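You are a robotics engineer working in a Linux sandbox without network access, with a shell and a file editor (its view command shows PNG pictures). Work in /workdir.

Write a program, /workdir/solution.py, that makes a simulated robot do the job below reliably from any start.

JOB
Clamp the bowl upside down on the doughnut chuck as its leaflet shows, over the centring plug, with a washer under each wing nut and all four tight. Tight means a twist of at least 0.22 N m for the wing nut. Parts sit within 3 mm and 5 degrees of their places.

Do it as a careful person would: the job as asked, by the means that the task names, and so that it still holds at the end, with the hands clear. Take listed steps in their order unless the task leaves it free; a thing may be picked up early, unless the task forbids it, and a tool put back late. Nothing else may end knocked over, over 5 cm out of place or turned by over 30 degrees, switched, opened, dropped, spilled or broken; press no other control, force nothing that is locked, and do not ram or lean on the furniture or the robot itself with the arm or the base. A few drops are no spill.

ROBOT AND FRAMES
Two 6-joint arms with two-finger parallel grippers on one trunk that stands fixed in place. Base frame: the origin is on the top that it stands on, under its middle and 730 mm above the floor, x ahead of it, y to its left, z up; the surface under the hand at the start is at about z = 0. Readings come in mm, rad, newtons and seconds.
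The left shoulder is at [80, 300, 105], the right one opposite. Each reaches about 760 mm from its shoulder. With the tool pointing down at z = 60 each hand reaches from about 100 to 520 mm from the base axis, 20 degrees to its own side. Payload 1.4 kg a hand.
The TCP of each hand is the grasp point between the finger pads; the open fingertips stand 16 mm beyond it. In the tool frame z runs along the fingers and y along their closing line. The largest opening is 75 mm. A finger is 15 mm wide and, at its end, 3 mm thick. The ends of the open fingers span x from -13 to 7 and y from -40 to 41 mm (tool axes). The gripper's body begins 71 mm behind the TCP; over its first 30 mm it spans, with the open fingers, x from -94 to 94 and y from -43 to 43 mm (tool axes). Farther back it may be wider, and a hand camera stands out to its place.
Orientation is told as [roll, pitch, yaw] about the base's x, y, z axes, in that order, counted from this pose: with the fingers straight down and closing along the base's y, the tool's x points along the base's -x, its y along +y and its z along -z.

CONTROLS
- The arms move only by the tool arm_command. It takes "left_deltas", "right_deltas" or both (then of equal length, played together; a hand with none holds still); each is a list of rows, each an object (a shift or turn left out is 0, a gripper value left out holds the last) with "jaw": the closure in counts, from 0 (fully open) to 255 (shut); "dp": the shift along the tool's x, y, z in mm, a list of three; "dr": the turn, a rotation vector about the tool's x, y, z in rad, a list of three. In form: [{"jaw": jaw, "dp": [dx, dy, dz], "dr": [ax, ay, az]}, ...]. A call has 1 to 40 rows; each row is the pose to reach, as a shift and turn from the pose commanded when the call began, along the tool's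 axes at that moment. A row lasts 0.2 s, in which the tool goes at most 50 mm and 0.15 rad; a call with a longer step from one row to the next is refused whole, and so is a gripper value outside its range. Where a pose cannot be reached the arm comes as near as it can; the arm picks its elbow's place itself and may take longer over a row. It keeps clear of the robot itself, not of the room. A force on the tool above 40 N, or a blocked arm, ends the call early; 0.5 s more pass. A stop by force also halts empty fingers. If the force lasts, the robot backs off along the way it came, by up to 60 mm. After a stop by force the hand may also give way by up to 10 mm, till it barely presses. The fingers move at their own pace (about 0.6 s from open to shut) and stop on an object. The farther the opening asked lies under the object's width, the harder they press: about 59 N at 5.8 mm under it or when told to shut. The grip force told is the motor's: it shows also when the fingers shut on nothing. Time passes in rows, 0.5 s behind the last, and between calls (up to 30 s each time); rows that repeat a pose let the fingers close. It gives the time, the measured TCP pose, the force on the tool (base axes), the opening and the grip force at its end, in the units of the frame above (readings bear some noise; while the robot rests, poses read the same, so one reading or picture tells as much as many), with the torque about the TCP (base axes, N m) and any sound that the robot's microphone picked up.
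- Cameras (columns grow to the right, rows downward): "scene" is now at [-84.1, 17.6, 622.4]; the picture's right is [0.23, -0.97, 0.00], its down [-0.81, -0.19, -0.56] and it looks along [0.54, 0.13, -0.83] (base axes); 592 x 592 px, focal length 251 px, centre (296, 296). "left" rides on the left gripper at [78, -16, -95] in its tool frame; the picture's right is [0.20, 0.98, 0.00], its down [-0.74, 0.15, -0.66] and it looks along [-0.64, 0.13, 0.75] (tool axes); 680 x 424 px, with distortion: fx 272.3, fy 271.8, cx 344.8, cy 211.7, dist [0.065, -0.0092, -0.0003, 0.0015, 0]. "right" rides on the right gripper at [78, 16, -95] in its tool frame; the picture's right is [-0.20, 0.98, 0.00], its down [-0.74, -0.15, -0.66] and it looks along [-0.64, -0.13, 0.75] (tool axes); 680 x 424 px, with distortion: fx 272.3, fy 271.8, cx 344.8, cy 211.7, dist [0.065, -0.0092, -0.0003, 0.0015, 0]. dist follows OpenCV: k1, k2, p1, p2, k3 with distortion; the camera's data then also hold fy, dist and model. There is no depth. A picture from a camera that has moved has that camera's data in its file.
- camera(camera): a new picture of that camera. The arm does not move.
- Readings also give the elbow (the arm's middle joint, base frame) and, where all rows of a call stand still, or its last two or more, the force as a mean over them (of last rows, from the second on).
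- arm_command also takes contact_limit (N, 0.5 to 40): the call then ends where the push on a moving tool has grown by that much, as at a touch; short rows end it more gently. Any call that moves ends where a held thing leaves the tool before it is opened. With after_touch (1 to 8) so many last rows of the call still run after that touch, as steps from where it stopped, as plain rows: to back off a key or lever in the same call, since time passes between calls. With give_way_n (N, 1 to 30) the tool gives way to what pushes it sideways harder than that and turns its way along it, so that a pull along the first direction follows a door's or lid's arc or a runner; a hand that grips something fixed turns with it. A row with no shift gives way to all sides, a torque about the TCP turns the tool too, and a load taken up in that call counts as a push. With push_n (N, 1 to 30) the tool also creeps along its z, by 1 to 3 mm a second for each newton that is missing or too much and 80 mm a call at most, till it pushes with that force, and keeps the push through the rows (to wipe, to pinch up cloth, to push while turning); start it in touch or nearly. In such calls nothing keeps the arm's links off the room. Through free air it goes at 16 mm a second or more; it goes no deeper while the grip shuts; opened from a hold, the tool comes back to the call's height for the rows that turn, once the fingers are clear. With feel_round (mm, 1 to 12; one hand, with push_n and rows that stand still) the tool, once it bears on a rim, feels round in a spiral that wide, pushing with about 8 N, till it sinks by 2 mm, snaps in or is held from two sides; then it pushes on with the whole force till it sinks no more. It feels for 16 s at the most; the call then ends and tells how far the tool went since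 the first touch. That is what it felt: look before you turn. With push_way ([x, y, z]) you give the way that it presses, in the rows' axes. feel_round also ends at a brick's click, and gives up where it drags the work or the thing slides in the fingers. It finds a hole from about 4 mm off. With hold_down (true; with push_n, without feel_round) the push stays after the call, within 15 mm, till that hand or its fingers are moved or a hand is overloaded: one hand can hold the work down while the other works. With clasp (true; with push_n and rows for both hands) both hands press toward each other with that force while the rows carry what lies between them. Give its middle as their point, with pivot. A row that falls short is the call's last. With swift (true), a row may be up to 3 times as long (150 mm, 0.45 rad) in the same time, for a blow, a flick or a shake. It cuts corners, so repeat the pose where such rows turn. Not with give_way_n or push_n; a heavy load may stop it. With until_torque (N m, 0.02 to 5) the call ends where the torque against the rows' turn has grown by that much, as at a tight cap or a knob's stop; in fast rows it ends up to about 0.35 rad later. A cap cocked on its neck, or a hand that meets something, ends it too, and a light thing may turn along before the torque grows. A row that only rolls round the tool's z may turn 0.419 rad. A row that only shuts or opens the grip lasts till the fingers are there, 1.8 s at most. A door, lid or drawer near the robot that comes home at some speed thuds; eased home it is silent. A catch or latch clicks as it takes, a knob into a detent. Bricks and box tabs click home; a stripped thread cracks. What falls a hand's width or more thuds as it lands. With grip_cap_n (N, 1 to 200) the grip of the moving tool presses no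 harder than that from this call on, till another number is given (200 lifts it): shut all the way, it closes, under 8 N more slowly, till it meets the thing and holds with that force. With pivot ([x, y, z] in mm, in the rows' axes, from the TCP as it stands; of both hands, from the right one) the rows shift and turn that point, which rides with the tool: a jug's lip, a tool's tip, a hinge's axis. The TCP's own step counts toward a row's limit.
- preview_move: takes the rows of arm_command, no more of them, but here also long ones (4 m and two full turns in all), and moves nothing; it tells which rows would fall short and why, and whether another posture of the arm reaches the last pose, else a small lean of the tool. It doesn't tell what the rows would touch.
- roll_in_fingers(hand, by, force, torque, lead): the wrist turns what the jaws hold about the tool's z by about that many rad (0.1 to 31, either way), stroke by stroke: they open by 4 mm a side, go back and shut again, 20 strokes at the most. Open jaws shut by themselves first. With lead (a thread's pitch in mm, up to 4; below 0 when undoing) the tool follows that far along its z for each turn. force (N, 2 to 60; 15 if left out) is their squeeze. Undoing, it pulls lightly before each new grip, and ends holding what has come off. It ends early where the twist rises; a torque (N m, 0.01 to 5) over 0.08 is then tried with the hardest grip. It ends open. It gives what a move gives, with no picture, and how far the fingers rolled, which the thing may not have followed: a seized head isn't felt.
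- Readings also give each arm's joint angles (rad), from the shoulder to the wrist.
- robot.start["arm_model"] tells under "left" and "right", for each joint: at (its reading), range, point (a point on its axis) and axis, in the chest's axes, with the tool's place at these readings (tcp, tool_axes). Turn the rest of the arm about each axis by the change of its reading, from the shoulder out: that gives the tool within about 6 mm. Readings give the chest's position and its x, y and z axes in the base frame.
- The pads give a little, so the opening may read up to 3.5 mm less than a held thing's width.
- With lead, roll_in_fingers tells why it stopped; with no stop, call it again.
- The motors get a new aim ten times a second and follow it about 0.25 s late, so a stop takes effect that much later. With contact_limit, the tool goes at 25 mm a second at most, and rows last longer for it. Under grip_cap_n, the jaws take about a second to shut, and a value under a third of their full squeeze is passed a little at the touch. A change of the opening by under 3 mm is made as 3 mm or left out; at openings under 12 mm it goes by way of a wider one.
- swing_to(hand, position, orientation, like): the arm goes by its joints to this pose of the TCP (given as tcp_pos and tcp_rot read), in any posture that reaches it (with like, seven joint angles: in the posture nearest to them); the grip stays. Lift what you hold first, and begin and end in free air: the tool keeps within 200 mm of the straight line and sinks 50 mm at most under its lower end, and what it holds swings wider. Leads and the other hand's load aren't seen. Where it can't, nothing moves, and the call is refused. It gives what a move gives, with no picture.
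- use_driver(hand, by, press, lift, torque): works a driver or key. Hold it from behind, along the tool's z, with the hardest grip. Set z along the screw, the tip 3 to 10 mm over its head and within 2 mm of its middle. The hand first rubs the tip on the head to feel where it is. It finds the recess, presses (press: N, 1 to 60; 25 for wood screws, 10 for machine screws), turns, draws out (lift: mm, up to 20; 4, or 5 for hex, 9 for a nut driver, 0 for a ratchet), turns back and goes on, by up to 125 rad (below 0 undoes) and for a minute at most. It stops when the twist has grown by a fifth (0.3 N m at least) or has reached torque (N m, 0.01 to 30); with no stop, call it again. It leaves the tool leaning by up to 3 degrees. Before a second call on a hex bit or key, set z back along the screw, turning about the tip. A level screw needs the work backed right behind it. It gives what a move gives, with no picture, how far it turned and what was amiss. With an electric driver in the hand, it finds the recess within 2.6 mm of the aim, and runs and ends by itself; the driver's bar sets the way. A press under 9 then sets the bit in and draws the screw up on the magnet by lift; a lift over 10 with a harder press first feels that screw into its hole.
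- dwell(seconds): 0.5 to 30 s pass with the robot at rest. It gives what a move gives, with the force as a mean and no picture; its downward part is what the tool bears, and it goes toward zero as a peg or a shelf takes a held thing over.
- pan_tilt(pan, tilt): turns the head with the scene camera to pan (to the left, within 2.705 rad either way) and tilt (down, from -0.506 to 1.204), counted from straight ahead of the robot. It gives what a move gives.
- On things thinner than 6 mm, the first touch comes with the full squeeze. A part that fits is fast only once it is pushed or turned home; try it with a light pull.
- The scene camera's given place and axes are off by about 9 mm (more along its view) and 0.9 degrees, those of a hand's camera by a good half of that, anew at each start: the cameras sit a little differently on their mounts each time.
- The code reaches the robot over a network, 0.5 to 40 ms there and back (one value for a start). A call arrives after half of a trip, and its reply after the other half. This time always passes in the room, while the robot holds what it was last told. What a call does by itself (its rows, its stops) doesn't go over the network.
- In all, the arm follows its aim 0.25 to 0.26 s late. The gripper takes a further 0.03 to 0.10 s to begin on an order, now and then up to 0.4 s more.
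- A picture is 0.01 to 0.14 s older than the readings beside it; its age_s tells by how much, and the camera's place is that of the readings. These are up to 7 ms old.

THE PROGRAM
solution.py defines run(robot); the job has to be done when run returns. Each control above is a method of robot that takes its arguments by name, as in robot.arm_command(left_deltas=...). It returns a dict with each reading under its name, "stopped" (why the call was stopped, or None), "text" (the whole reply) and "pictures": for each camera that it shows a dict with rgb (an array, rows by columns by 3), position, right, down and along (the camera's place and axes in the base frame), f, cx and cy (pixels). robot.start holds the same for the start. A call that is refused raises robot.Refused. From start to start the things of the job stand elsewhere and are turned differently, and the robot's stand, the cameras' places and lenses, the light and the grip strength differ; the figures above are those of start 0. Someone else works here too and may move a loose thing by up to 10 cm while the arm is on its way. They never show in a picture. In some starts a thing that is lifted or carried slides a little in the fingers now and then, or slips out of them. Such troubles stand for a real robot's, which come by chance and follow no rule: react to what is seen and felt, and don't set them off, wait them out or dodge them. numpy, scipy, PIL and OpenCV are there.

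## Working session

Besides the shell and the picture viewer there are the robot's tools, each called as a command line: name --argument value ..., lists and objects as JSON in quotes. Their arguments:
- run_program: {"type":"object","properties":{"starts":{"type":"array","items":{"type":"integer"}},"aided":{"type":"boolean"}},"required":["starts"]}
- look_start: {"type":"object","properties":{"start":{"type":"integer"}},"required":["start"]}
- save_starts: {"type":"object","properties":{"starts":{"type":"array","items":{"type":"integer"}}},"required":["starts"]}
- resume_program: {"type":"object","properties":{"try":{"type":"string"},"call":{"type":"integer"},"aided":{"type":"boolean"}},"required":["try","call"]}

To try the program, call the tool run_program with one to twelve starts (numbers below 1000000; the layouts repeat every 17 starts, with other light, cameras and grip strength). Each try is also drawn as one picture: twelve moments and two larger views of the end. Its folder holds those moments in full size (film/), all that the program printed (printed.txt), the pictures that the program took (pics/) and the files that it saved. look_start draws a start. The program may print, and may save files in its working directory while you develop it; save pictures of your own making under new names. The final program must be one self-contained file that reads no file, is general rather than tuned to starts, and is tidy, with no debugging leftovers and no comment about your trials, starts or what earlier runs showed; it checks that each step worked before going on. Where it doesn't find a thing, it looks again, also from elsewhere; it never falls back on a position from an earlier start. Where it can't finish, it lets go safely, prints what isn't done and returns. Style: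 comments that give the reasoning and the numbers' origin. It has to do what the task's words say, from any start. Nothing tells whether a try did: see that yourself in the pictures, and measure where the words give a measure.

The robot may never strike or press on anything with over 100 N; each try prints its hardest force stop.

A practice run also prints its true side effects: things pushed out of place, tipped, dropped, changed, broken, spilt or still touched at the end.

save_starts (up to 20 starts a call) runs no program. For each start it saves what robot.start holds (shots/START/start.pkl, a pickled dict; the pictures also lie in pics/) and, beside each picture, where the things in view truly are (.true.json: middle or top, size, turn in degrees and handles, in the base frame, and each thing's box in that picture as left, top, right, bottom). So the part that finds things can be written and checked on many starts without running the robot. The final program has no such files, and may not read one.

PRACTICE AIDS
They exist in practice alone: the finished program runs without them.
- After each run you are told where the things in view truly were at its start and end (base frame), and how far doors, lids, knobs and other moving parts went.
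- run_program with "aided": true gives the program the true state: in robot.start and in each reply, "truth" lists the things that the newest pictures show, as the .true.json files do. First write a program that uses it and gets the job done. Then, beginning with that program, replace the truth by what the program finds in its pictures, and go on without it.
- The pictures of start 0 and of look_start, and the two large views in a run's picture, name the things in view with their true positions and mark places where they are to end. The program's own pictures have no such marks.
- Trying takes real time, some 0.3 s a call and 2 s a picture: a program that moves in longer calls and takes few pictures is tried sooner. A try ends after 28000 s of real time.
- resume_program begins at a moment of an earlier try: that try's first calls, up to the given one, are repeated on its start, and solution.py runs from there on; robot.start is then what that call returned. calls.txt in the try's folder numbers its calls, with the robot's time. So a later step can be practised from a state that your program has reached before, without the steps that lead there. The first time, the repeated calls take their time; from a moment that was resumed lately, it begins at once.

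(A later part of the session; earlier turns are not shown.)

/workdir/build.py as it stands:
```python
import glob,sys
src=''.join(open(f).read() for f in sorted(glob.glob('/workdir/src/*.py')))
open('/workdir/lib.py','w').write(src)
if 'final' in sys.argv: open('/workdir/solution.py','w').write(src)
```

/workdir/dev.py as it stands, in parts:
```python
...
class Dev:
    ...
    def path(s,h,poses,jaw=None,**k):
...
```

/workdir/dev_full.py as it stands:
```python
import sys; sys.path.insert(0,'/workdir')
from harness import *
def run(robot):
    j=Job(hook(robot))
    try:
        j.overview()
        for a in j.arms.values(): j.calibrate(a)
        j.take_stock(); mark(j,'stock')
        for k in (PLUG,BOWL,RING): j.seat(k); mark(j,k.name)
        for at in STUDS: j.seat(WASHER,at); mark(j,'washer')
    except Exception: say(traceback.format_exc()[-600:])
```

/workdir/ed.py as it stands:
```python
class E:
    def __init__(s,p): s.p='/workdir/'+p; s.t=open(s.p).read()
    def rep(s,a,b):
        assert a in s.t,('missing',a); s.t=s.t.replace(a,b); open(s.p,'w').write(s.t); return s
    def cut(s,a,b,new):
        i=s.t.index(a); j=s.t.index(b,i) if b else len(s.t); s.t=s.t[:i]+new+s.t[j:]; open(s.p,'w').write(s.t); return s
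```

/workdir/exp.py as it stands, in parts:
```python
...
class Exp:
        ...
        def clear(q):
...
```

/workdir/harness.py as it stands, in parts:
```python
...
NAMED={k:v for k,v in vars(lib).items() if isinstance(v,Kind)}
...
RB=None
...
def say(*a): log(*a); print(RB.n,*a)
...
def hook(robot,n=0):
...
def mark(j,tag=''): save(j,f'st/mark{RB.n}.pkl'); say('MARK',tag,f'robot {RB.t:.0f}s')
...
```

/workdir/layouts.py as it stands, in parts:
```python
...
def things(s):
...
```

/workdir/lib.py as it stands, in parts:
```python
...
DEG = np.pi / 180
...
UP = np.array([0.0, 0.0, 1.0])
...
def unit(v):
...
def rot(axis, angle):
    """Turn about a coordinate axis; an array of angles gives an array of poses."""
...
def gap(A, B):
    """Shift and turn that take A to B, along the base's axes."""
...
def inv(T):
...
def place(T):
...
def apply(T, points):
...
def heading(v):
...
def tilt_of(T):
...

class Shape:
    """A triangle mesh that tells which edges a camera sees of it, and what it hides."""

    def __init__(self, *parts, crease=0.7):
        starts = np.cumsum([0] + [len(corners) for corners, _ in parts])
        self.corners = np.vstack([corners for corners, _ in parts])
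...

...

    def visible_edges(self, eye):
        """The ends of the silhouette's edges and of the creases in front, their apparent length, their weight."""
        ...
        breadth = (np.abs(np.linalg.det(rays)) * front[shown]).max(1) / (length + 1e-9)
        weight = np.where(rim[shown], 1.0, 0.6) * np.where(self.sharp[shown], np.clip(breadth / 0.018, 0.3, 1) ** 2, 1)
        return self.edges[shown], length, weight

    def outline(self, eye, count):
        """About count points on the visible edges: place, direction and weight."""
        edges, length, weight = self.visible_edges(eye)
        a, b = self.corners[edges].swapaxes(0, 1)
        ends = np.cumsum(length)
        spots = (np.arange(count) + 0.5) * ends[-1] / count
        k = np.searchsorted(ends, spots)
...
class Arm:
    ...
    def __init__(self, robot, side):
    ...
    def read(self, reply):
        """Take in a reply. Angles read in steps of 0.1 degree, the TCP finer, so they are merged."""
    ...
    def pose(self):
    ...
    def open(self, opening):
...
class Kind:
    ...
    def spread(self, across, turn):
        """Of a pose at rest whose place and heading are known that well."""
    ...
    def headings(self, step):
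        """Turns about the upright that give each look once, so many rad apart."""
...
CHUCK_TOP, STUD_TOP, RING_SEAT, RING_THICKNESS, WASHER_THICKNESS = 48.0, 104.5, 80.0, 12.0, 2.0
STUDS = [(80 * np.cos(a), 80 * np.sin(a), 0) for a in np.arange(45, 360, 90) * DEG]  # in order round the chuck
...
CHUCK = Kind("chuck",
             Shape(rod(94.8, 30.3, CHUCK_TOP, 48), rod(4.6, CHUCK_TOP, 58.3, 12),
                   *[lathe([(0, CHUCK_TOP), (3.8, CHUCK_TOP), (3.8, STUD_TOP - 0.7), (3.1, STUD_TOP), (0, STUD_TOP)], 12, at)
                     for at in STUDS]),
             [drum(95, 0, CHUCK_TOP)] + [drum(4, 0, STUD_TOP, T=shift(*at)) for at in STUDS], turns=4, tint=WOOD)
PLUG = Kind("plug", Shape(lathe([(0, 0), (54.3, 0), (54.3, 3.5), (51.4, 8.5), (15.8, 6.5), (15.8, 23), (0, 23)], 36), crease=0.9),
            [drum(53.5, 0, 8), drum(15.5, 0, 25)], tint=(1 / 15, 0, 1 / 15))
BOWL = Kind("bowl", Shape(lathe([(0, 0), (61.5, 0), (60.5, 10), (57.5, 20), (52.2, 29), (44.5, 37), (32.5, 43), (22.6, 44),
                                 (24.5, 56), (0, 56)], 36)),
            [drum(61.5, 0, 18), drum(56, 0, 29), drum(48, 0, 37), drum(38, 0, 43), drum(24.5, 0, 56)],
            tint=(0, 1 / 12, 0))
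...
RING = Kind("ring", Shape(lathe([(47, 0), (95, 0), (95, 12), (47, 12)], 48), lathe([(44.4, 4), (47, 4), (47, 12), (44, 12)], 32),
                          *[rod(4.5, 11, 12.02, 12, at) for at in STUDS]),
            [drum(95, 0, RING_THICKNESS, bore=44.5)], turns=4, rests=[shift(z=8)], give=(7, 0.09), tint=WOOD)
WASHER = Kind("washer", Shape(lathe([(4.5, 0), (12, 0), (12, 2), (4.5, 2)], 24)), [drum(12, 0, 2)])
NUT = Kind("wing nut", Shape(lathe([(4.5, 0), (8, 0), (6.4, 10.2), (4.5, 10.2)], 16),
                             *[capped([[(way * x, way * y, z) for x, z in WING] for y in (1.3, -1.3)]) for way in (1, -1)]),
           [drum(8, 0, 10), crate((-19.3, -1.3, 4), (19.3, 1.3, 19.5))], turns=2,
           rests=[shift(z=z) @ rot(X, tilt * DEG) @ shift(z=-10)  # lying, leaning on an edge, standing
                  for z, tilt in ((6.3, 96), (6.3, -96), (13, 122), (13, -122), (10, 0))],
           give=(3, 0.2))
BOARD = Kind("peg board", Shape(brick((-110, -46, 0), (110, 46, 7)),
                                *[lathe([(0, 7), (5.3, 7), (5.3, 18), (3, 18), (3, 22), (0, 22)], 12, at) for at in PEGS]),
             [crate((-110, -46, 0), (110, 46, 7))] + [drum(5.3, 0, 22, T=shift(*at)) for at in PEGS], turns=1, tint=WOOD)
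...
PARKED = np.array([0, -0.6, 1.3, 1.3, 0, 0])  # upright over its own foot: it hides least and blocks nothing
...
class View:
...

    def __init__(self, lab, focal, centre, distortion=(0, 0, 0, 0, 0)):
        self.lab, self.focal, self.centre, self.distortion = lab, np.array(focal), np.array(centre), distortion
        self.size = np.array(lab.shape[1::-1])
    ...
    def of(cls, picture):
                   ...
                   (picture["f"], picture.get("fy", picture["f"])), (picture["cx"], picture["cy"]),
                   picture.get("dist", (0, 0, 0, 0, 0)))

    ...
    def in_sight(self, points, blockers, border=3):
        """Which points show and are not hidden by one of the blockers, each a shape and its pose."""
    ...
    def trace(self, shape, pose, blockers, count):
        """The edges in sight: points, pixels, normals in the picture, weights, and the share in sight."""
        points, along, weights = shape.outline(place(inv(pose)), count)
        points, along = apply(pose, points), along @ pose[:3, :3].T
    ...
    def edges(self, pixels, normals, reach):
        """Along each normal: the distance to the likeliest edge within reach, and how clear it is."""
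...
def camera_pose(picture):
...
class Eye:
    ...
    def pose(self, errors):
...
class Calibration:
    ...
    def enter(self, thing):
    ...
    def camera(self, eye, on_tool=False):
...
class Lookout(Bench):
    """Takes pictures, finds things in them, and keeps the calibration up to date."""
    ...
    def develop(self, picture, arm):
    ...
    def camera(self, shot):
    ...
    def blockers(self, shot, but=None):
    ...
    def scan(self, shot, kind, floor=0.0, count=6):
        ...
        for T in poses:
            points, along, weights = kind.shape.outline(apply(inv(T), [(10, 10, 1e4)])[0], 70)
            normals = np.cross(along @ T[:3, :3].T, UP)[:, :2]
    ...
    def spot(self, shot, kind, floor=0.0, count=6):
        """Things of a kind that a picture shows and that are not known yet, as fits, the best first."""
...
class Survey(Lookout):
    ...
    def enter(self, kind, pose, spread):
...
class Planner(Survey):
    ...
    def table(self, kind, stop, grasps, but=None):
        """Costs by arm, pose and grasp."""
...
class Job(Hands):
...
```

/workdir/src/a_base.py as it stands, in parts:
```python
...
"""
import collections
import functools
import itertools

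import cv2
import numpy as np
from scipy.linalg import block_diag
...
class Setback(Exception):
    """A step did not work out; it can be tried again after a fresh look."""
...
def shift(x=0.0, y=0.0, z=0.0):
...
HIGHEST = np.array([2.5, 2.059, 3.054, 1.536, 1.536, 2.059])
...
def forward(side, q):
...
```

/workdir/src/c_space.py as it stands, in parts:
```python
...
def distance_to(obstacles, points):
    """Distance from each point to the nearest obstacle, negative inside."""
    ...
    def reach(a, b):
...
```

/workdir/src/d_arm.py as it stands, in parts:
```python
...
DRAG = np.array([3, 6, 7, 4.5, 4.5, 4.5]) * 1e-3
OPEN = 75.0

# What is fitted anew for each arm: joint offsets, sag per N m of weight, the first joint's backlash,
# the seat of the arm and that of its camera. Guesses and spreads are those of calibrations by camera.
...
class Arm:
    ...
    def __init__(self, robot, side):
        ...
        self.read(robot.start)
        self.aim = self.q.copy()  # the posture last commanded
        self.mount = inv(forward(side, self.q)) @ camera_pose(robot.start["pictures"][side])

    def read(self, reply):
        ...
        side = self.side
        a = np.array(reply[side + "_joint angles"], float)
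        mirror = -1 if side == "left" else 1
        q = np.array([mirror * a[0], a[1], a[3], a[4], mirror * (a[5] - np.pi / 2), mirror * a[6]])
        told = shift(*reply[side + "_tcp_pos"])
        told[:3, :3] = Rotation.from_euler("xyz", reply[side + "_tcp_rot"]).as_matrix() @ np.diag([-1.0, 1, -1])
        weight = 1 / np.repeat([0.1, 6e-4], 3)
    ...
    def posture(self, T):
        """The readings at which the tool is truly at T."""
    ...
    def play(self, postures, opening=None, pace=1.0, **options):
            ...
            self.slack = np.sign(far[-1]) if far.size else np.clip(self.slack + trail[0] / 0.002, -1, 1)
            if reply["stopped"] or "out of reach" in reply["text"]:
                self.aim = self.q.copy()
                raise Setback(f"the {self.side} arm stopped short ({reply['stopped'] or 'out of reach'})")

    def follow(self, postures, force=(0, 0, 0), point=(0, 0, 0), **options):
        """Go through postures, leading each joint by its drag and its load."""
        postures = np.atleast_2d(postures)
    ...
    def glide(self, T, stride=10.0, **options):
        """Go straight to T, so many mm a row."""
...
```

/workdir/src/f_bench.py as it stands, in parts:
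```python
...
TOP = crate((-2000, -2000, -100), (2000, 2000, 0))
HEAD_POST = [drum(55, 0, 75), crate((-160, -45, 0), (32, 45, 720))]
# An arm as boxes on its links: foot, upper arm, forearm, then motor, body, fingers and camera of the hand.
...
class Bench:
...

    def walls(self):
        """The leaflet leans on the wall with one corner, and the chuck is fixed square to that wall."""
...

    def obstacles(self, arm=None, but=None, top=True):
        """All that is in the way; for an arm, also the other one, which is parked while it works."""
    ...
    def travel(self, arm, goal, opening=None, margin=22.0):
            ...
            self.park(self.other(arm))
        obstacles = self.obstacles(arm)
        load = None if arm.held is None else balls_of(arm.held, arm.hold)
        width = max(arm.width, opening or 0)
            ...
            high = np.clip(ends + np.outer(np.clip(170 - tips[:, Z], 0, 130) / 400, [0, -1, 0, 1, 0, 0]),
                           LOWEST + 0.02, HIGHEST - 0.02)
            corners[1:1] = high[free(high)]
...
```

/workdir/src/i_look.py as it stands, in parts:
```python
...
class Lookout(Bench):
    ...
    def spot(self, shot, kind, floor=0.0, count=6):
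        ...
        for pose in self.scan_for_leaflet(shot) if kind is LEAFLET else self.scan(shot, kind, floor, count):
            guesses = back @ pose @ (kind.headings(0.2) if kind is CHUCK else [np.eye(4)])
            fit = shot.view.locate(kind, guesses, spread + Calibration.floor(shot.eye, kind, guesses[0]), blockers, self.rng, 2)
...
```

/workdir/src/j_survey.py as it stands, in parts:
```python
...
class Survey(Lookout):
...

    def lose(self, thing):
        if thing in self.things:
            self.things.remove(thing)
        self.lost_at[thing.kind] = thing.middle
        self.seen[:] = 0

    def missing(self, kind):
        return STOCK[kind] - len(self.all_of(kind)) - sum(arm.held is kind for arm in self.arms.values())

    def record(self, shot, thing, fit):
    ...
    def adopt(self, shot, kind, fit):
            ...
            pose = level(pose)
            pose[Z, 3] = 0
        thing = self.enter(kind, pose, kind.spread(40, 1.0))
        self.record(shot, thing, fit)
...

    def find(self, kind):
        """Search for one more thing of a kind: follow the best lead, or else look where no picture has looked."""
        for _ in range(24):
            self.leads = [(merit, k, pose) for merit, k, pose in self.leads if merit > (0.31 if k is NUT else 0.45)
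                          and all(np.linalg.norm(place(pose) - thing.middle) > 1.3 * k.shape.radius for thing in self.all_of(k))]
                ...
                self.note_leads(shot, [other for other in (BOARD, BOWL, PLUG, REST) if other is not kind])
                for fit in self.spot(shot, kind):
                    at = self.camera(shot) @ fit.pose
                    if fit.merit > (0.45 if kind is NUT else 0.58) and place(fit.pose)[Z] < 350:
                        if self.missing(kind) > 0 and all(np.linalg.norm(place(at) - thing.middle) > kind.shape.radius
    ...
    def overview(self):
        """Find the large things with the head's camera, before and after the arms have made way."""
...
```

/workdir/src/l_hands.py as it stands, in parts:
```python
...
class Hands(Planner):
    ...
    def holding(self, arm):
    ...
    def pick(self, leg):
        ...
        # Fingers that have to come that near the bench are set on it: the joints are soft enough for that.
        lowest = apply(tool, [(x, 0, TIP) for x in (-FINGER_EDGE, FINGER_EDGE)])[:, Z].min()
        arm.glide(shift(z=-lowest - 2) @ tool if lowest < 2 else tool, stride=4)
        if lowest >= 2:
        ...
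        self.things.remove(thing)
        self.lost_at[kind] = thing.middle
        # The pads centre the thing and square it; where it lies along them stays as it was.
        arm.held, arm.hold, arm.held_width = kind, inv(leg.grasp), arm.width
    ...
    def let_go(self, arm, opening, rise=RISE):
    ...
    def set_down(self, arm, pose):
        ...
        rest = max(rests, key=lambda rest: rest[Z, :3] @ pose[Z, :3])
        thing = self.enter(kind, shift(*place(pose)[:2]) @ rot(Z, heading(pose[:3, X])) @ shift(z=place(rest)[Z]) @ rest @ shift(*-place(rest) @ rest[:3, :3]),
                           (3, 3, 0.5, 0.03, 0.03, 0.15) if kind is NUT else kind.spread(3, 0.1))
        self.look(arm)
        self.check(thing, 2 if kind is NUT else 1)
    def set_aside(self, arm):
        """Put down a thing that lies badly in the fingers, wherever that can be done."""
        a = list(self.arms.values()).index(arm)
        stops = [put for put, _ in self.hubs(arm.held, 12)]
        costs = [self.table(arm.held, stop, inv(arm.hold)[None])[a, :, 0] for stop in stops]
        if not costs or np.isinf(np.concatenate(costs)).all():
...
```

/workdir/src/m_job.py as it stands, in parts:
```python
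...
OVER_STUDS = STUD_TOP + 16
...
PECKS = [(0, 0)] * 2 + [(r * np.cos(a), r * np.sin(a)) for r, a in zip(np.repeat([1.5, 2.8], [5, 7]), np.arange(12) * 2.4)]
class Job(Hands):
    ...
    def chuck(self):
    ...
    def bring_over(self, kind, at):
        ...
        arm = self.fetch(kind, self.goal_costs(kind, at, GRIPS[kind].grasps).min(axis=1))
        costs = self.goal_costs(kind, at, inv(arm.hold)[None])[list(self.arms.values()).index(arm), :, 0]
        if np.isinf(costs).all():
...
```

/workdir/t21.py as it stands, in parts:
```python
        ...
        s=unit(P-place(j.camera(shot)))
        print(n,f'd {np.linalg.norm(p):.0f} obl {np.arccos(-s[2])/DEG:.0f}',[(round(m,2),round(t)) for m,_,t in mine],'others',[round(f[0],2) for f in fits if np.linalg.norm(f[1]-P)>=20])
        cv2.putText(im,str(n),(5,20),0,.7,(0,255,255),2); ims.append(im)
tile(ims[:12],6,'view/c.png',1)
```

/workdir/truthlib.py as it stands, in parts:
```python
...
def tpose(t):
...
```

```bash
cd /workdir; cp lib.py lib_v1.py; python3 - <<'EOF'
from ed import E
E('src/b_shapes.py').rep('''    def __init__(self, *parts, crease=0.7):
''','''    def __init__(self, *parts, crease=0.7, glossy=False):
        self.glossy = glossy
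''').rep('''    def visible_edges(self, eye):''','''    def visible_edges(self, eye, up):''').rep('''        weight = np.where(rim[shown], 1.0, 0.6) * np.where(self.sharp[shown], np.clip(breadth / 0.018, 0.3, 1) ** 2, 1)
        return self.edges[shown], length, weight
''','''        weight = np.where(rim[shown], 1.0, 0.6)
        if self.glossy:
            # Bare metal is bright where it mirrors the ceiling, and looks like the bench where it mirrors that.
            sight = unit(self.middle - eye)
            mirrored = sight @ up - 2 * (self.normals @ sight) * (self.normals @ up)
            bright = (facing * np.clip((mirrored - G0) / G1, 0, 1))[self.sides[shown]]
            weight = np.maximum(G2 * weight, np.abs(bright[:, 0] - bright[:, 1]))
        return self.edges[shown], length, weight * np.where(self.sharp[shown], np.clip(breadth / 0.018, 0.3, 1) ** 2, 1)
''').rep('''    def outline(self, eye, count):''','''    def outline(self, eye, up, count):''').rep("self.visible_edges(eye)","self.visible_edges(eye, up)").rep("class Shape:","G0, G1, G2 = 0.0, 0.4, 0.25\n\n\nclass Shape:")
E('src/g_sight.py').rep("def __init__(self, lab, focal, centre, distortion=(0, 0, 0, 0, 0)):\n","def __init__(self, lab, focal, centre, distortion=(0, 0, 0, 0, 0), up=-UP):\n        self.up = up\n").rep('''picture.get("dist", (0, 0, 0, 0, 0)))''','''picture.get("dist", (0, 0, 0, 0, 0)), camera_pose(picture)[Z, :3])''').rep("shape.outline(place(inv(pose)), count)","shape.outline(place(inv(pose)), self.up @ pose[:3, :3], count)")
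E('src/i_look.py').rep("[(10, 10, 1e4)])[0], 70)","[(10, 10, 1e4)])[0], T[Z, :3], 70)")
E('src/e_parts.py').rep("for way in (1, -1)]),\n","for way in (1, -1)], glossy=True),\n")
EOF
python3 build.py; cat > t22.py <<'EOF'
from harness import *
from multiprocessing import Pool
Lookout.sight_fingers=lambda *a:None
def one(s):
    D,R=load(s); j=Job(R); o=pickle.load(open(f'data/cal{s}.pkl','rb'))
    for k in o['errors']: j.calibration.errors[k][:]=o['errors'][k]
    K={k.name:k for k in NAMED.values()}
    for n,p,t in o['things']:
        if K[n] is not NUT: j.enter(K[n],p,np.ones(6))
    nuts=[t for t in D['truth'] if t['name']=='wing nut']; out=[]
    for a in j.arms.values(): a.q=PARKED
    for i,l in enumerate(D['log']):
        arm=j.arms.get(l['cam'])
        if not arm: continue
        arm.q,arm.slack,arm.width=l['q'],l['slack'],l['width']; shot=j.develop(unpack(l['pic']) if 'png' in l['pic'] else l['pic'],arm); arm.q=PARKED
        C=j.camera(shot); vis=[t for t in nuts if shot.view.in_sight(apply(inv(C),[t['centre']]),j.blockers(shot),20)[0] and np.linalg.norm(t['centre']-place(C))<330]
        if not vis: continue
        fits=[(f,C@f.pose) for f in j.spot(shot,NUT)]
        for t in vis:
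            m=[(f.merit,np.linalg.norm(apply(T,[(0,0,10)])[0]-t['centre']),min(np.linalg.norm(gap(T@rot(Z,a),tpose(t))[3:]) for a in (0,np.pi))/DEG) for f,T in fits if np.linalg.norm(place(T)-t['centre'])<25]
            v=t['centre']-place(C); out.append((1,s,i,np.linalg.norm(v),np.arccos(-unit(v)[2])/DEG,abs(t['tilt']),*max(m,default=(0,99,99))))
        for f,T in fits:
            if min(np.linalg.norm(place(T)-t['centre']) for t in nuts)>35 and np.linalg.norm(place(f.pose))<350: out.append((0,s,i,np.linalg.norm(place(f.pose)),0,tilt_of(T)/DEG,f.merit,0,0))
    return out
if __name__=='__main__':
    for g in eval(sys.argv[1]):
        lib.G0,lib.G1,lib.G2=g or (0,1,1); NUT.shape.glossy=bool(g)
        O=np.array(sum(Pool(2).map(one,range(17,34),1),[])); T=O[O[:,0]==1]; F=O[O[:,0]==0]
        print(g,'false',len(F),np.percentile(F[:,6],[50,90,99,100]))
        for name,m in (('steep',(T[:,4]<35)&(T[:,5]>30)),('obl',(T[:,4]>=35)&(T[:,5]>30)),('stand',T[:,5]<30)):
            print('  ',name,m.sum(),'merit',np.percentile(T[m,6],[10,25,50,90]),'>f99',np.mean(T[m,6]>np.percentile(F[:,6],99)).round(2),'ang',np.percentile(T[m,8],[50,75,90]),'pos',np.percentile(T[m,7],[50,90]),flush=True)
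EOF
export OMP_NUM_THREADS=1 OPENBLAS_NUM_THREADS=1; time python3 t22.py "[None,(0,.4,.25)]"
```

```text
None false 272 [0.16 0.24 0.31 0.33]
   steep 53 merit [0.   0.27 0.61 0.73] >f99 0.72 ang [ 2.82 53.95 99.  ] pos [ 2.36 99.  ]
   obl 108 merit [0.   0.16 0.3  0.6 ] >f99 0.5 ang [ 14.5   99.   106.13] pos [ 6.3 99. ]
   stand 6 merit [0.18 0.19 0.21 0.34] >f99 0.33 ang [120.72 124.65 132.43] pos [ 9.46 10.72]
(0, 0.4, 0.25) false 171 [0.17 0.26 0.33 0.35]
   steep 53 merit [0.48 0.65 0.71 0.79] >f99 0.92 ang [ 3.47  5.29 24.01] pos [3.45 7.9 ]
   obl 108 merit [0.   0.2  0.51 0.71] >f99 0.64 ang [ 4.82 99.   99.  ] pos [ 6.15 99.  ]
   stand 6 merit [0.32 0.36 0.4  0.43] >f99 0.83 ang [27.   42.53 65.68] pos [2.39 3.32]
real	5m11.855s
user	8m11.709s
sys	1m4.589s
```

```bash
cd /workdir; export OMP_NUM_THREADS=1 OPENBLAS_NUM_THREADS=1; sed -i 's/cv2.putText(im,str(n)/[draw2(im,shot,f,u) for f in j.spot(shot,NUT)[:6] if np.linalg.norm(place(j.camera(shot)@f.pose)-P)<12][:1]; cv2.putText(im,str(n)/; s/^run=/def draw2(im,shot,f,u):\n    _,px,_,w,_=shot.view.trace(NUT.shape,f.pose,[],200)\n    for p,k in zip((px-u+32)*4,w): cv2.circle(im,(int(p[0]),int(p[1])),1,(0,int(255*k),int(255*(1-k))),-1)\nrun=/; s/round(m,2)/float(round(m,2))/; s/round(f\[0\],2)/float(round(f[0],2))/' t21.py; python3 - <<'EOF'
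import re
s=open('/workdir/t21.py').read()
s=s.replace("[draw2(im,shot,f,u) for f in j.spot(shot,NUT)[:6] if np.linalg.norm(place(j.camera(shot)@f.pose)-P)<12][:1]","[draw2(im,shot,f,u) for f in [f for f in j.spot(shot,NUT) if np.linalg.norm(place(j.camera(shot)@f.pose)-P)<20][:1]]")
open('/workdir/t21.py','w').write(s)
EOF
python3 t21.py 024_start20 "(394,245,10)"; (python3 t22.py "[(0,.4,.12),(-.25,.5,.2),(.25,.4,.2)]" > t22.out 2>&1 &)
```

```text
8 d 297 obl 34 [(0.44, 3), (0.27, 122)] others [0.51, 0.29, 0.21, 0.18]
10 d 321 obl 36 [(0.48, 3)] others [0.32, 0.25, 0.24, 0.24, 0.19]
19 d 295 obl 57 [(0.31, 1), (0.15, 97)] others [0.31, 0.21, 0.18, 0.16]
40 d 241 obl 27 [(0.59, 2), (0.29, 121)] others [0.65, 0.21, 0.18, 0.17]
42 d 213 obl 29 [(0.44, 3), (0.19, 117)] others [0.77, 0.18, 0.13]
46 d 297 obl 32 [(0.51, 5), (0.22, 124)] others [0.49, 0.36, 0.28, 0.28]
91 d 354 obl 28 [(0.59, 6), (0.22, 31)] others [0.33, 0.29, 0.18, 0.1]
```

View /workdir/view/c.png

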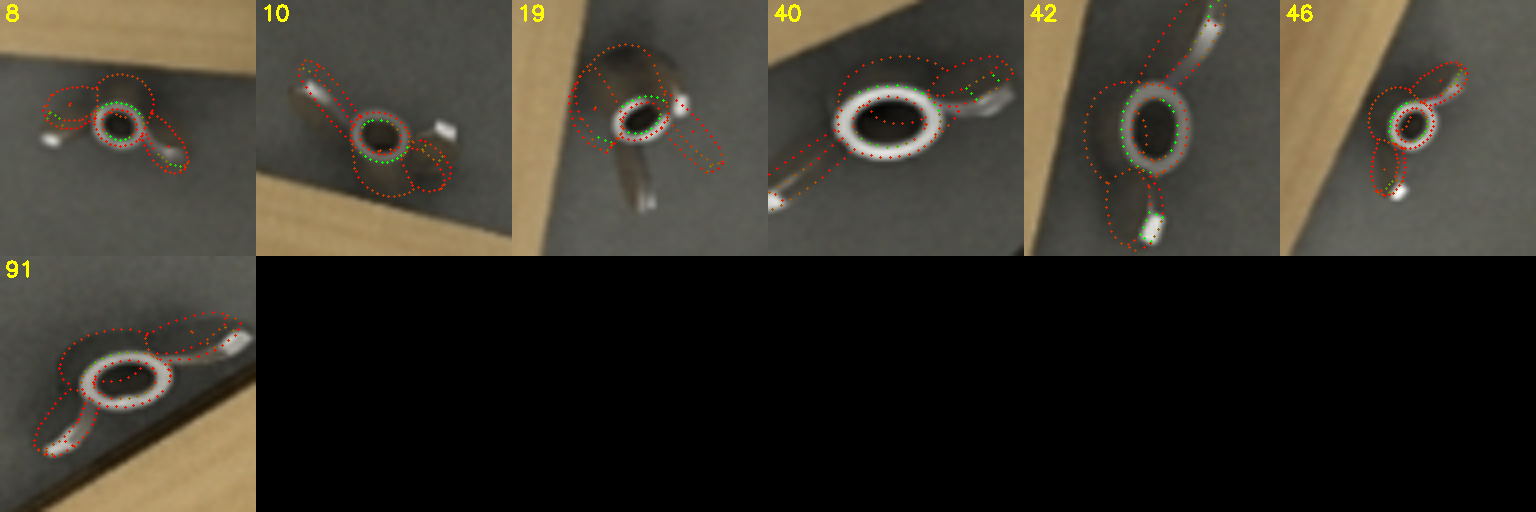

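```bash
cd /workdir; pkill -f t22.py; export OMP_NUM_THREADS=1 OPENBLAS_NUM_THREADS=1; python3 - <<'EOF'
from ed import E
E('src/b_shapes.py').rep("np.clip(breadth / 0.018, 0.3, 1)","np.clip(breadth / (G3 if self.glossy else 0.018), 0.3, 1)").rep("G0, G1, G2 = 0.0, 0.4, 0.25","G0, G1, G2, G3 = 0.0, 0.4, 0.2, 0.007")
E('t22.py').rep("lib.G0,lib.G1,lib.G2=g or (0,1,1)","lib.G0,lib.G1,lib.G2,lib.G3=g or (0,1,1,1)")
EOF
python3 build.py; python3 t21.py 024_start20 "(394,245,10)"; (python3 t22.py "[(0,.4,.2,.007),(0,.4,.1,.007),(.25,.4,.2,.007),(0,.4,.2,.011)]" > t22.out 2>&1 &)
```

```text
8 d 297 obl 34 [(0.45, 4), (0.22, 125)] others [0.54, 0.3, 0.24, 0.2]
10 d 321 obl 36 [(0.44, 6)] others [0.34, 0.27, 0.26, 0.25, 0.17]
19 d 295 obl 57 [(0.23, 1), (0.12, 83)] others [0.25, 0.15, 0.15]
40 d 241 obl 27 [(0.63, 1), (0.26, 122)] others [0.63, 0.25, 0.23, 0.17]
42 d 213 obl 29 [(0.62, 2), (0.2, 124)] others [0.77, 0.2, 0.14]
46 d 297 obl 32 [(0.51, 7)] others [0.52, 0.36, 0.26, 0.25, 0.23]
91 d 354 obl 28 [(0.66, 1), (0.22, 12)] others [0.28, 0.24, 0.2, 0.2]
```

View /workdir/view/c.png

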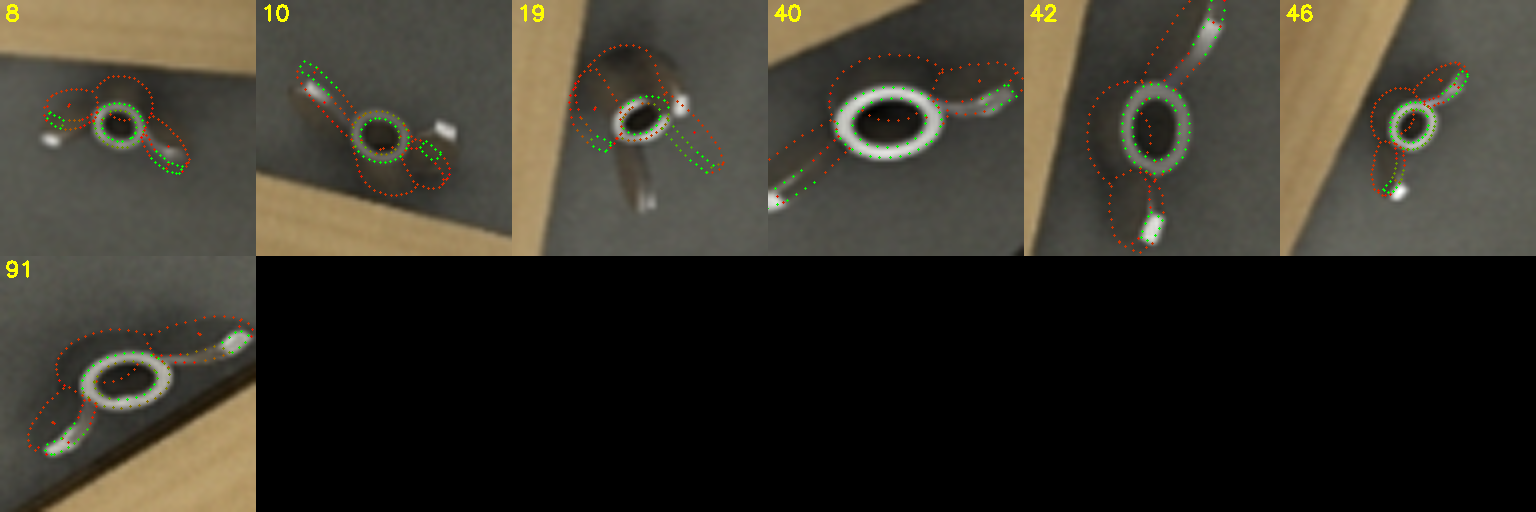

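```bash
cd /workdir; python3 - <<'EOF'
from ed import E
E('src/i_look.py').rep("guesses = back @ pose @ (kind.headings(0.2) if kind is CHUCK else [np.eye(4)])",
"""# The plan says little about the turn of what stands tall.
            tall = kind is CHUCK or (kind is NUT and tilt_of(pose) < 0.5)
            guesses = back @ pose @ (kind.headings(0.2) if tall else [np.eye(4)])""")
E('src/j_survey.py').rep("place(fit.pose)[Z] < 350:","np.linalg.norm(place(fit.pose)) < (270 if kind.small else 450):").rep("(0.31 if k is NUT else 0.45)","(0.33 if k is NUT else 0.45)")
E('src/f_bench.py').rep("LOWEST + 0.02, HIGHEST - 0.02)","LOWEST + 0.06, HIGHEST - 0.06)")
E('src/d_arm.py').rep('''            if reply["stopped"] or "out of reach" in reply["text"]:
                self.aim = self.q.copy()
                raise Setback(f"the {self.side} arm stopped short ({reply['stopped'] or 'out of reach'})")
''','''            # A row that falls short on the way does no harm, because all rows count from the call's start.
            if reply["stopped"] or re.search(rf"out of reach[^(]*\\b{len(part)}\\b", reply["text"]):
                self.aim, self.astray = self.q.copy(), True
                raise Setback(f"the {self.side} arm stopped short ({reply['stopped'] or 'out of reach'})")

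    def regain(self):
        """After a stop the commanded pose is known only roughly; a swing to where the tool is sets it anew."""
        T = forward(self.side, self.q)
        self.aim, self.astray = self.q.copy(), False
        angles = Rotation.from_matrix(T[:3, :3] @ DOWNWARD).as_euler("xyz")
        with contextlib.suppress(self.robot.Refused):
            self.read(self.robot.swing_to(hand=self.side, position=place(T).tolist(), orientation=angles.tolist(), like=self.angles))
''').rep("@ np.diag([-1.0, 1, -1])","@ DOWNWARD").rep("OPEN = 75.0\n","OPEN = 75.0\nDOWNWARD = np.diag([-1.0, 1, -1])  # the tool's axes from which its orientation is counted\n").rep('''        a = np.array(reply[side + "_joint angles"], float)
''','''        a = self.angles = [float(angle) for angle in reply[side + "_joint angles"]]
''').rep("# the posture last commanded\n","# the posture last commanded ...\n        self.astray = False       # ... unless a stop has changed it\n")
E('src/a_base.py').rep("import collections\nimport functools\nimport itertools\n","import collections\nimport contextlib\nimport functools\nimport itertools\nimport re\n")
E('src/f_bench.py').rep('''        obstacles = self.obstacles(arm)
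        load =''','''        if arm.astray:
            arm.regain()
        obstacles = self.obstacles(arm)
        load =''')
EOF
cat > src/n_nuts.py <<'EOF'


# ---------------------------------------------------------------- the nuts

NUT_SEAT = RING_SEAT + RING_THICKNESS + WASHER_THICKNESS


def screwed(pose, angle):
    """A nut's pose after so many rad clockwise."""
    return pose @ rot(Z, -angle) @ shift(z=-PITCH * angle / (2 * np.pi))


class Clamping(Job):
    """Starts the nuts and turns them stroke by stroke, as far each time as the wrist can follow."""

    def turn(self, arm, pose, angle, press=0.0):
        """Turn the tool about a nut's axis. The arm gives about a millimetre a newton, so it presses by aiming lower."""
        way = screwed(pose, np.linspace(0, angle, int(abs(angle) / 0.13) + 2)[1:])
        arm.follow(arm.posture(shift(z=-press) @ way @ inv(arm.hold)))
        return way[-1]

    def leave_nut(self, arm, pose):
        self.let_go(arm, GRIPS[NUT].opening, OVER_STUDS + 12 - pose[Z, 3])
        nut = self.enter(NUT, pose, (1, 1, 1.5, 0.01, 0.01, 0.1))
        nut.done = True
        return nut

    def start_nut(self, at):
        """Set a nut on a stud and turn it under a light push, until a pull shows that the thread has taken it."""
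        arm, on_chuck = self.bring_over(NUT, at)
        stop = Stop(shift(z=STUD_TOP) @ self.chuck.pose @ on_chuck @ ROUND, 6, 0)
        angle = STRIDE * free_strides(self.table(NUT, stop, inv(arm.hold)[None]))[self.number(arm), 0, 0]
        for peck in PECKS:
            target = self.aim(arm, on_chuck, peck)
            self.lower(arm, target, STUD_TOP - 6)
            pose = self.turn(arm, shift(z=STUD_TOP - 2) @ target, angle, press=4)
            height = place(arm.pose @ arm.hold)[Z]
            arm.glide(shift(z=7) @ pose @ inv(arm.hold), stride=3)
            if place(arm.pose @ arm.hold)[Z] < height + 3.5:
                arm.glide(pose @ inv(arm.hold), stride=3)
                return self.leave_nut(arm, pose)
            arm.glide(shift(z=14) @ pose @ inv(arm.hold))
            self.turn(arm, shift(z=14) @ pose, -angle)
        raise Setback("the wing nut does not take the thread")

    def strokes(self, pose):
        """For each way to hold a nut on its stud (arm, quarter turn, lean): its cost and how many strides it can turn."""
        costs = self.table(NUT, Stop(pose @ ROUND, OVER_STUDS + 4 - pose[Z, 3], 0), FROM_ABOVE)
        return costs[:, ::6], free_strides(costs)[:, ::6]
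EOF
python3 - <<'EOF'
from ed import E
E('src/f_bench.py').rep('''    def walls(self):''','''    def number(self, arm):
        return list(self.arms).index(arm.side)

    def walls(self):''')
E('src/m_job.py').rep("[list(self.arms.values()).index(arm), :, 0]","[self.number(arm), :, 0]")
E('src/l_hands.py').rep("        a = list(self.arms.values()).index(arm)\n","").rep("[None])[a, :, 0]","[None])[self.number(arm), :, 0]")
EOF
sleep 420; cat t22.out
```

```text
(0, 0.4, 0.2, 0.007) false 138 [0.17 0.27 0.32 0.32]
   steep 53 merit [0.49 0.63 0.7  0.8 ] >f99 0.92 ang [ 3.35  5.44 13.06] pos [3.45 8.42]
   obl 108 merit [0.   0.22 0.49 0.71] >f99 0.62 ang [ 4.96 65.31 99.  ] pos [ 5.78 99.  ]
   stand 6 merit [0.26 0.3  0.31 0.41] >f99 0.5 ang [27.61 41.73 65.3 ] pos [2.64 3.26]
(0, 0.4, 0.1, 0.007) false 91 [0.16 0.26 0.35 0.41]
   steep 53 merit [0.5  0.66 0.71 0.81] >f99 0.94 ang [ 3.59  5.23 10.24] pos [3.49 7.87]
   obl 108 merit [0.   0.21 0.51 0.73] >f99 0.64 ang [ 5.15 33.52 99.  ] pos [ 6.42 99.  ]
   stand 6 merit [0.3  0.32 0.33 0.47] >f99 0.33 ang [22.41 23.4  34.69] pos [3.14 3.33]
(0.25, 0.4, 0.2, 0.007) false 138 [0.16 0.25 0.32 0.35]
   steep 53 merit [0.5  0.65 0.73 0.81] >f99 0.92 ang [1.84 2.93 5.76] pos [1.53 6.78]
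   obl 108 merit [0.   0.22 0.51 0.74] >f99 0.63 ang [ 3.14 99.   99.61] pos [ 2.45 99.  ]
   stand 6 merit [0.26 0.3  0.37 0.45] >f99 0.67 ang [27.04 34.4  60.31] pos [2.25 2.94]
```

```bash
cd /workdir; sleep 100; cat t22.out | tail -4; pkill -f t22.py; sed -i 's/G0, G1, G2, G3 = 0.0, 0.4, 0.2, 0.007/G0, G1, G2, G3 = 0.25, 0.4, 0.2, 0.007/' src/b_shapes.py; python3 build.py; sed -i 's/j=Job(/j=Clamping(/' dev_full.py; cp dev_full.py solution.py
```

```text
(0, 0.4, 0.2, 0.011) false 138 [0.17 0.27 0.32 0.33]
   steep 53 merit [0.49 0.64 0.7  0.8 ] >f99 0.92 ang [ 3.44  5.33 13.15] pos [3.49 7.86]
   obl 108 merit [0.   0.24 0.51 0.72] >f99 0.65 ang [ 4.47 75.28 99.  ] pos [ 5.77 99.  ]
   stand 6 merit [0.28 0.29 0.34 0.38] >f99 0.67 ang [27.16 42.19 65.74] pos [2.78 3.53]
```

run_program --starts '[18,20]' --aided true

```text
start 18: the program ran to its end; ended at 264 s after 84 calls; force stops 0; side effects: none; picture: runs/026_start18/film.png
truly, at the start (base frame, mm): centring plug middle [123.0, -471.0, 13.0], turned 173.0 degrees; turned bowl middle [340.0, -511.0, 28.0], turned -156.0 degrees; plywood clamp ring middle [500.0, 144.0, 21.0], turned -91.0 degrees; steel washer middle [272.0, 286.0, 19.0], turned -115.0 degrees; steel washer middle [248.0, 236.0, 19.0], turned -115.0 degrees; steel washer middle [224.0, 185.0, 19.0], turned -115.0 degrees; steel washer middle [200.0, 134.0, 19.0], turned -115.0 degrees; wing nut middle [121.0, 121.0, 6.0], turned -104.0 degrees; wing nut middle [262.0, -11.0, 6.0], turned -82.0 degrees; wing nut middle [498.0, -33.0, 6.0], turned -71.0 degrees; wing nut middle [382.0, -132.0, 6.0], turned 132.0 degrees; ring rest middle [493.0, 198.0, 8.0], turned -96.0 degrees; long peg board middle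 [257.0, 200.0, 11.0], turned -115.0 degrees; chuck leaflet middle [584.0, -410.0, 133.0], turned -90.0 degrees
truly, at the end (base frame, mm): centring plug middle [305.0, -285.0, 61.0], turned -37.0 degrees; turned bowl middle [259.0, -470.0, 28.0], turned -155.0 degrees; plywood clamp ring middle [500.0, 144.0, 21.0], turned -91.0 degrees; steel washer middle [272.0, 286.0, 19.0], turned -115.0 degrees; steel washer middle [248.0, 236.0, 19.0], turned -115.0 degrees; steel washer middle [224.0, 185.0, 19.0], turned -115.0 degrees; steel washer middle [200.0, 134.0, 19.0], turned -115.0 degrees; wing nut middle [121.0, 121.0, 6.0], turned -104.0 degrees; wing nut middle [262.0, -11.0, 6.0], turned -82.0 degrees; wing nut middle [498.0, -33.0, 6.0], turned -71.0 degrees; wing nut middle [382.0, -132.0, 6.0], turned 132.0 degrees; turned spindle middle [363.0, -850.0, 21.0], turned -90.0 degrees; chuck leaflet middle [584.0, -410.0, 133.0], turned -90.0 degrees; turned spindle middle [363.0, -900.0, 21.0], turned -90.0 degrees; spindle cradle middle [355.0, -900.0, 9.0], turned -90.0 degrees; acorn finial middle [205.0, -894.0, 13.0], turned -90.0 degrees
61 MARK stock robot 216s
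78 seated plug [ 0.67 -0.07 47.3 ] tilt 0.4 (array([ 0.9 , -0.96, -1.48]), 0)
78 MARK plug robot 253s
84 lose bowl [ 339.71 -512.91   27.96]
84 lose bowl [ 339.75 -513.     28.  ]
84                          ~~~~~~^^^
  File "/workdir/harness.py", line 42, in g
    r=f(s,*a,**k)
  File "/workdir/lib.py", line 1766, in seat
    arm, on_chuck = self.bring_over(kind, at)
                    ~~~~~~~~~~~~~~~^^^^^^^^^^
  File "/workdir/lib.py", line 1738, in bring_over
    arm = self.fetch(kind, self.goal_costs(kind, at, GRIPS[kind].grasps).min(axis=1))
  File "/workdir/lib.py", line 1699, in fetch
    self.pick(leg)
    ~~~~~~~~~^^^^^
  File "/workdir/lib.py", line 1616, in pick
    raise Setback(f"the {kind.name} is not where it was")
lib.Setback: the bowl is not where it was

start 20: the program ran to its end; ended at 226 s after 77 calls; force stops 0; side effects: none; picture: runs/026_start20/film.png
truly, at the start (base frame, mm): centring plug middle [198.0, -36.0, 13.0], turned -139.0 degrees; turned bowl middle [306.0, -425.0, 28.0], turned -10.0 degrees; plywood clamp ring middle [603.0, 261.0, 17.0], turned -151.0 degrees; steel washer middle [314.0, 321.0, 19.0], turned -95.0 degrees; steel washer middle [310.0, 265.0, 19.0], turned -95.0 degrees; steel washer middle [305.0, 210.0, 19.0], turned -95.0 degrees; steel washer middle [300.0, 154.0, 19.0], turned -95.0 degrees; wing nut middle [217.0, 177.0, 6.0], turned 155.0 degrees; wing nut middle [503.0, 81.0, 6.0], turned -175.0 degrees; wing nut middle [356.0, 335.0, 14.0], turned 65.0 degrees; wing nut middle [394.0, 245.0, 10.0], turned -97.0 degrees; long peg board middle [331.0, 235.0, 11.0], turned -95.0 degrees; chuck leaflet middle [608.0, -266.0, 133.0], turned -91.0 degrees; ring rest middle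 [584.0, 328.0, 8.0], turned -121.0 degrees; turned spindle middle [413.0, -700.0, 21.0], turned -90.0 degrees; acorn finial middle [267.0, -686.0, 13.0], turned -90.0 degrees
truly, at the end (base frame, mm): centring plug middle [355.0, -135.0, 61.0], turned -169.0 degrees; turned bowl middle [307.0, -422.0, 28.0], turned -6.0 degrees; plywood clamp ring middle [603.0, 261.0, 17.0], turned -151.0 degrees; steel washer middle [314.0, 321.0, 19.0], turned -95.0 degrees; steel washer middle [310.0, 265.0, 19.0], turned -95.0 degrees; steel washer middle [305.0, 210.0, 19.0], turned -95.0 degrees; steel washer middle [300.0, 154.0, 19.0], turned -95.0 degrees; wing nut middle [217.0, 177.0, 6.0], turned 155.0 degrees; wing nut middle [503.0, 81.0, 6.0], turned -175.0 degrees; wing nut middle [356.0, 335.0, 14.0], turned 65.0 degrees; wing nut middle [394.0, 245.0, 10.0], turned -97.0 degrees; acorn finial middle [267.0, -686.0, 13.0], turned -90.0 degrees; turned spindle middle [413.0, -700.0, 21.0], turned -90.0 degrees; chuck leaflet middle [608.0, -266.0, 133.0], turned -91.0 degrees; acorn finial middle [255.0, -744.0, 13.0], turned -90.0 degrees; turned spindle middle [413.0, -750.0, 21.0], turned -90.0 degrees
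51 MARK stock robot 168s
69 seated plug [ 0.25  0.24 47.22] tilt 0.2 (array([ 0.23, -0.17, -1.64]), 0)
69 MARK plug robot 212s
77 .pick(leg)
    ~~~~~~~~~^^^^^
  File "/workdir/lib.py", line 1639, in pick
    self.rise(arm, RISE)
    ~~~~~~~~~^^^^^^^^^^^
  File "/workdir/lib.py", line 1598, in rise
    arm.follow(q)
    ~~~~~~~~~~^^^
  File "/workdir/lib.py", line 566, in follow
    self.play(aims, **options)
    ~~~~~~~~~^^^^^^^^^^^^^^^^^
  File "/workdir/lib.py", line 547, in play
    raise Setback(f"the {self.side} arm stopped short ({reply['stopped'] or 'out of reach'})")
lib.Setback: the right arm stopped short (stopped in row 4 (right hand): the held thing left the tool; the commanded pose is now the measured one)
```

```bash
cd /workdir; tail -12 runs/026_start20/log.txt | cut -c1-200 | head -8; python3 - <<'EOF'
from ed import E
E('src/d_arm.py').cut('''
    def regain(self):''','''
    def follow''','').rep("self.aim, self.astray = self.q.copy(), True","self.aim = self.q.copy()").rep("# the posture last commanded ...\n        self.astray = False       # ... unless a stop has changed it\n","# the posture last commanded\n").rep('''a = self.angles = [float(angle) for angle in reply[side + "_joint angles"]]''','''a = np.array(reply[side + "_joint angles"], float)''')
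E('src/f_bench.py').rep('''        if arm.astray:
            arm.regain()
''','').rep('''    def obstacles(self, arm=None''','''    def floor_under(self, point):
        """The height of what a loose thing there would rest on."""
        tops = [0.0]
        for thing in self.things:
            top = thing.pose[Z, 3] + FLOORS.get(thing.kind, np.inf)
            if top < point[Z] + 4 and distance_to(thing.obstacles()[:1], np.array([[*point[:2], top - 1]]))[0] < 0:
                tops.append(top)
        return max(tops)

    def obstacles(self, arm=None''').rep("HEAD_POST =","FLOORS = {BOARD: 7.0, CHUCK: CHUCK_TOP, RING: RING_THICKNESS}  # level tops that something may fall on\nHEAD_POST =")
E('src/j_survey.py').rep("pose[Z, 3] = 0\n","pose[Z, 3] = self.floor_under(place(pose))\n").rep('''                for fit in self.spot(shot, kind):
                    at = self.camera(shot) @ fit.pose
''','''                for fit in self.spot_anywhere(shot, kind):
                    at = self.camera(shot) @ fit.pose
''').rep('''    def find(self, kind):''','''    def spot_anywhere(self, shot, kind):
        """What has been lost may have fallen on something else."""
        fits = self.spot(shot, kind)
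        for thing in self.things:
            if kind in self.lost_at and thing.kind in FLOORS and thing in shot.fits:
                floor = thing.pose[Z, 3] + FLOORS[thing.kind]
                fits += [fit for fit in self.spot(shot, kind, floor)
                         if abs(self.floor_under(place(self.camera(shot) @ fit.pose)) - floor) < 1]
        return sorted(fits, key=lambda fit: -fit.merit)

    def find(self, kind):''').rep('''    def lose(self, thing):
        if thing in self.things:
            self.things.remove(thing)
        self.lost_at[thing.kind] = thing.middle
        self.seen[:] = 0
''','''    def lose(self, thing):
        if thing in self.things:
            self.things.remove(thing)
        self.note_loss(thing.kind, thing.middle)

    def note_loss(self, kind, point):
        self.lost_at[kind] = point * [1, 1, 0]
        self.seen[:] = 0
''')
E('src/l_hands.py').rep("        self.lost_at[kind] = thing.middle\n","").rep('''[:, Z].min()
        arm.glide(shift(z=-lowest''','''[:, Z].min() - self.floor_under(thing.middle)
        arm.glide(shift(z=-lowest''').rep('''        thing = self.enter(kind, shift(*place(pose)[:2]) @ rot(Z, heading(pose[:3, X])) @ shift(z=place(rest)[Z]) @ rest @ shift(*-place(rest) @ rest[:3, :3]),
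                           (3, 3, 0.5, 0.03, 0.03, 0.15) if kind is NUT else kind.spread(3, 0.1))
''','''        pose = shift(*place(pose)[:2]) @ rot(Z, heading(pose[:3, X])) @ shift(*place(rest) * [-1, -1, 0]) @ rest
        thing = self.enter(kind, pose, (3, 3, 0.5, 0.03, 0.03, 0.15) if kind is NUT else kind.spread(3, 0.1))
''')
EOF
cat > src/o_run.py <<'EOF'


# ---------------------------------------------------------------- seeing it through

class Worker(Clamping):
    def free_hands(self):
        """After a setback: put down what is still held, and lift the open fingers clear."""
        for arm in self.arms.values():
            if self.holding(arm):
                self.set_aside(arm)
            elif np.abs(arm.q - PARKED).max() > 0.1:
                if arm.held is not None:
                    self.note_loss(arm.held, place(arm.pose @ arm.hold))
                self.let_go(arm, min(arm.width + 12, OPEN), 25)

    def persist(self, step, *arguments):
        """Do a step, and begin it anew after each setback."""
        for count in range(8):
            try:
                if count:
                    self.free_hands()
                return step(*arguments)
            except (Setback, self.robot.Refused) as setback:
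                reason = setback
        raise Setback(reason)
EOF
python3 build.py; cat >> harness.py <<'EOF'
_init=Setback.__init__
def _si(s,*a): _init(s,*a); RB and say('SETBACK',str(a[0])[:90])
Setback.__init__=_si
EOF
cat > dev_full.py <<'EOF'
import sys; sys.path.insert(0,'/workdir')
from harness import *
def run(robot):
    j=Worker(hook(robot))
    try:
        j.overview()
        for a in j.arms.values(): j.persist(j.calibrate,a)
        j.persist(j.take_stock); mark(j,'stock')
        for k in (PLUG,BOWL,RING): j.persist(j.seat,k); mark(j,k.name)
        for at in STUDS: j.persist(j.seat,WASHER,at)
        mark(j,'washers')
    except Exception: say(traceback.format_exc()[-400:])
EOF
cp dev_full.py solution.py
```

```text
    self.rise(arm, RISE)
    ~~~~~~~~~^^^^^^^^^^^
  File "/workdir/lib.py", line 1598, in rise
    arm.follow(q)
    ~~~~~~~~~~^^^
  File "/workdir/lib.py", line 566, in follow
    self.play(aims, **options)
    ~~~~~~~~~^^^^^^^^^^^^^^^^^
```

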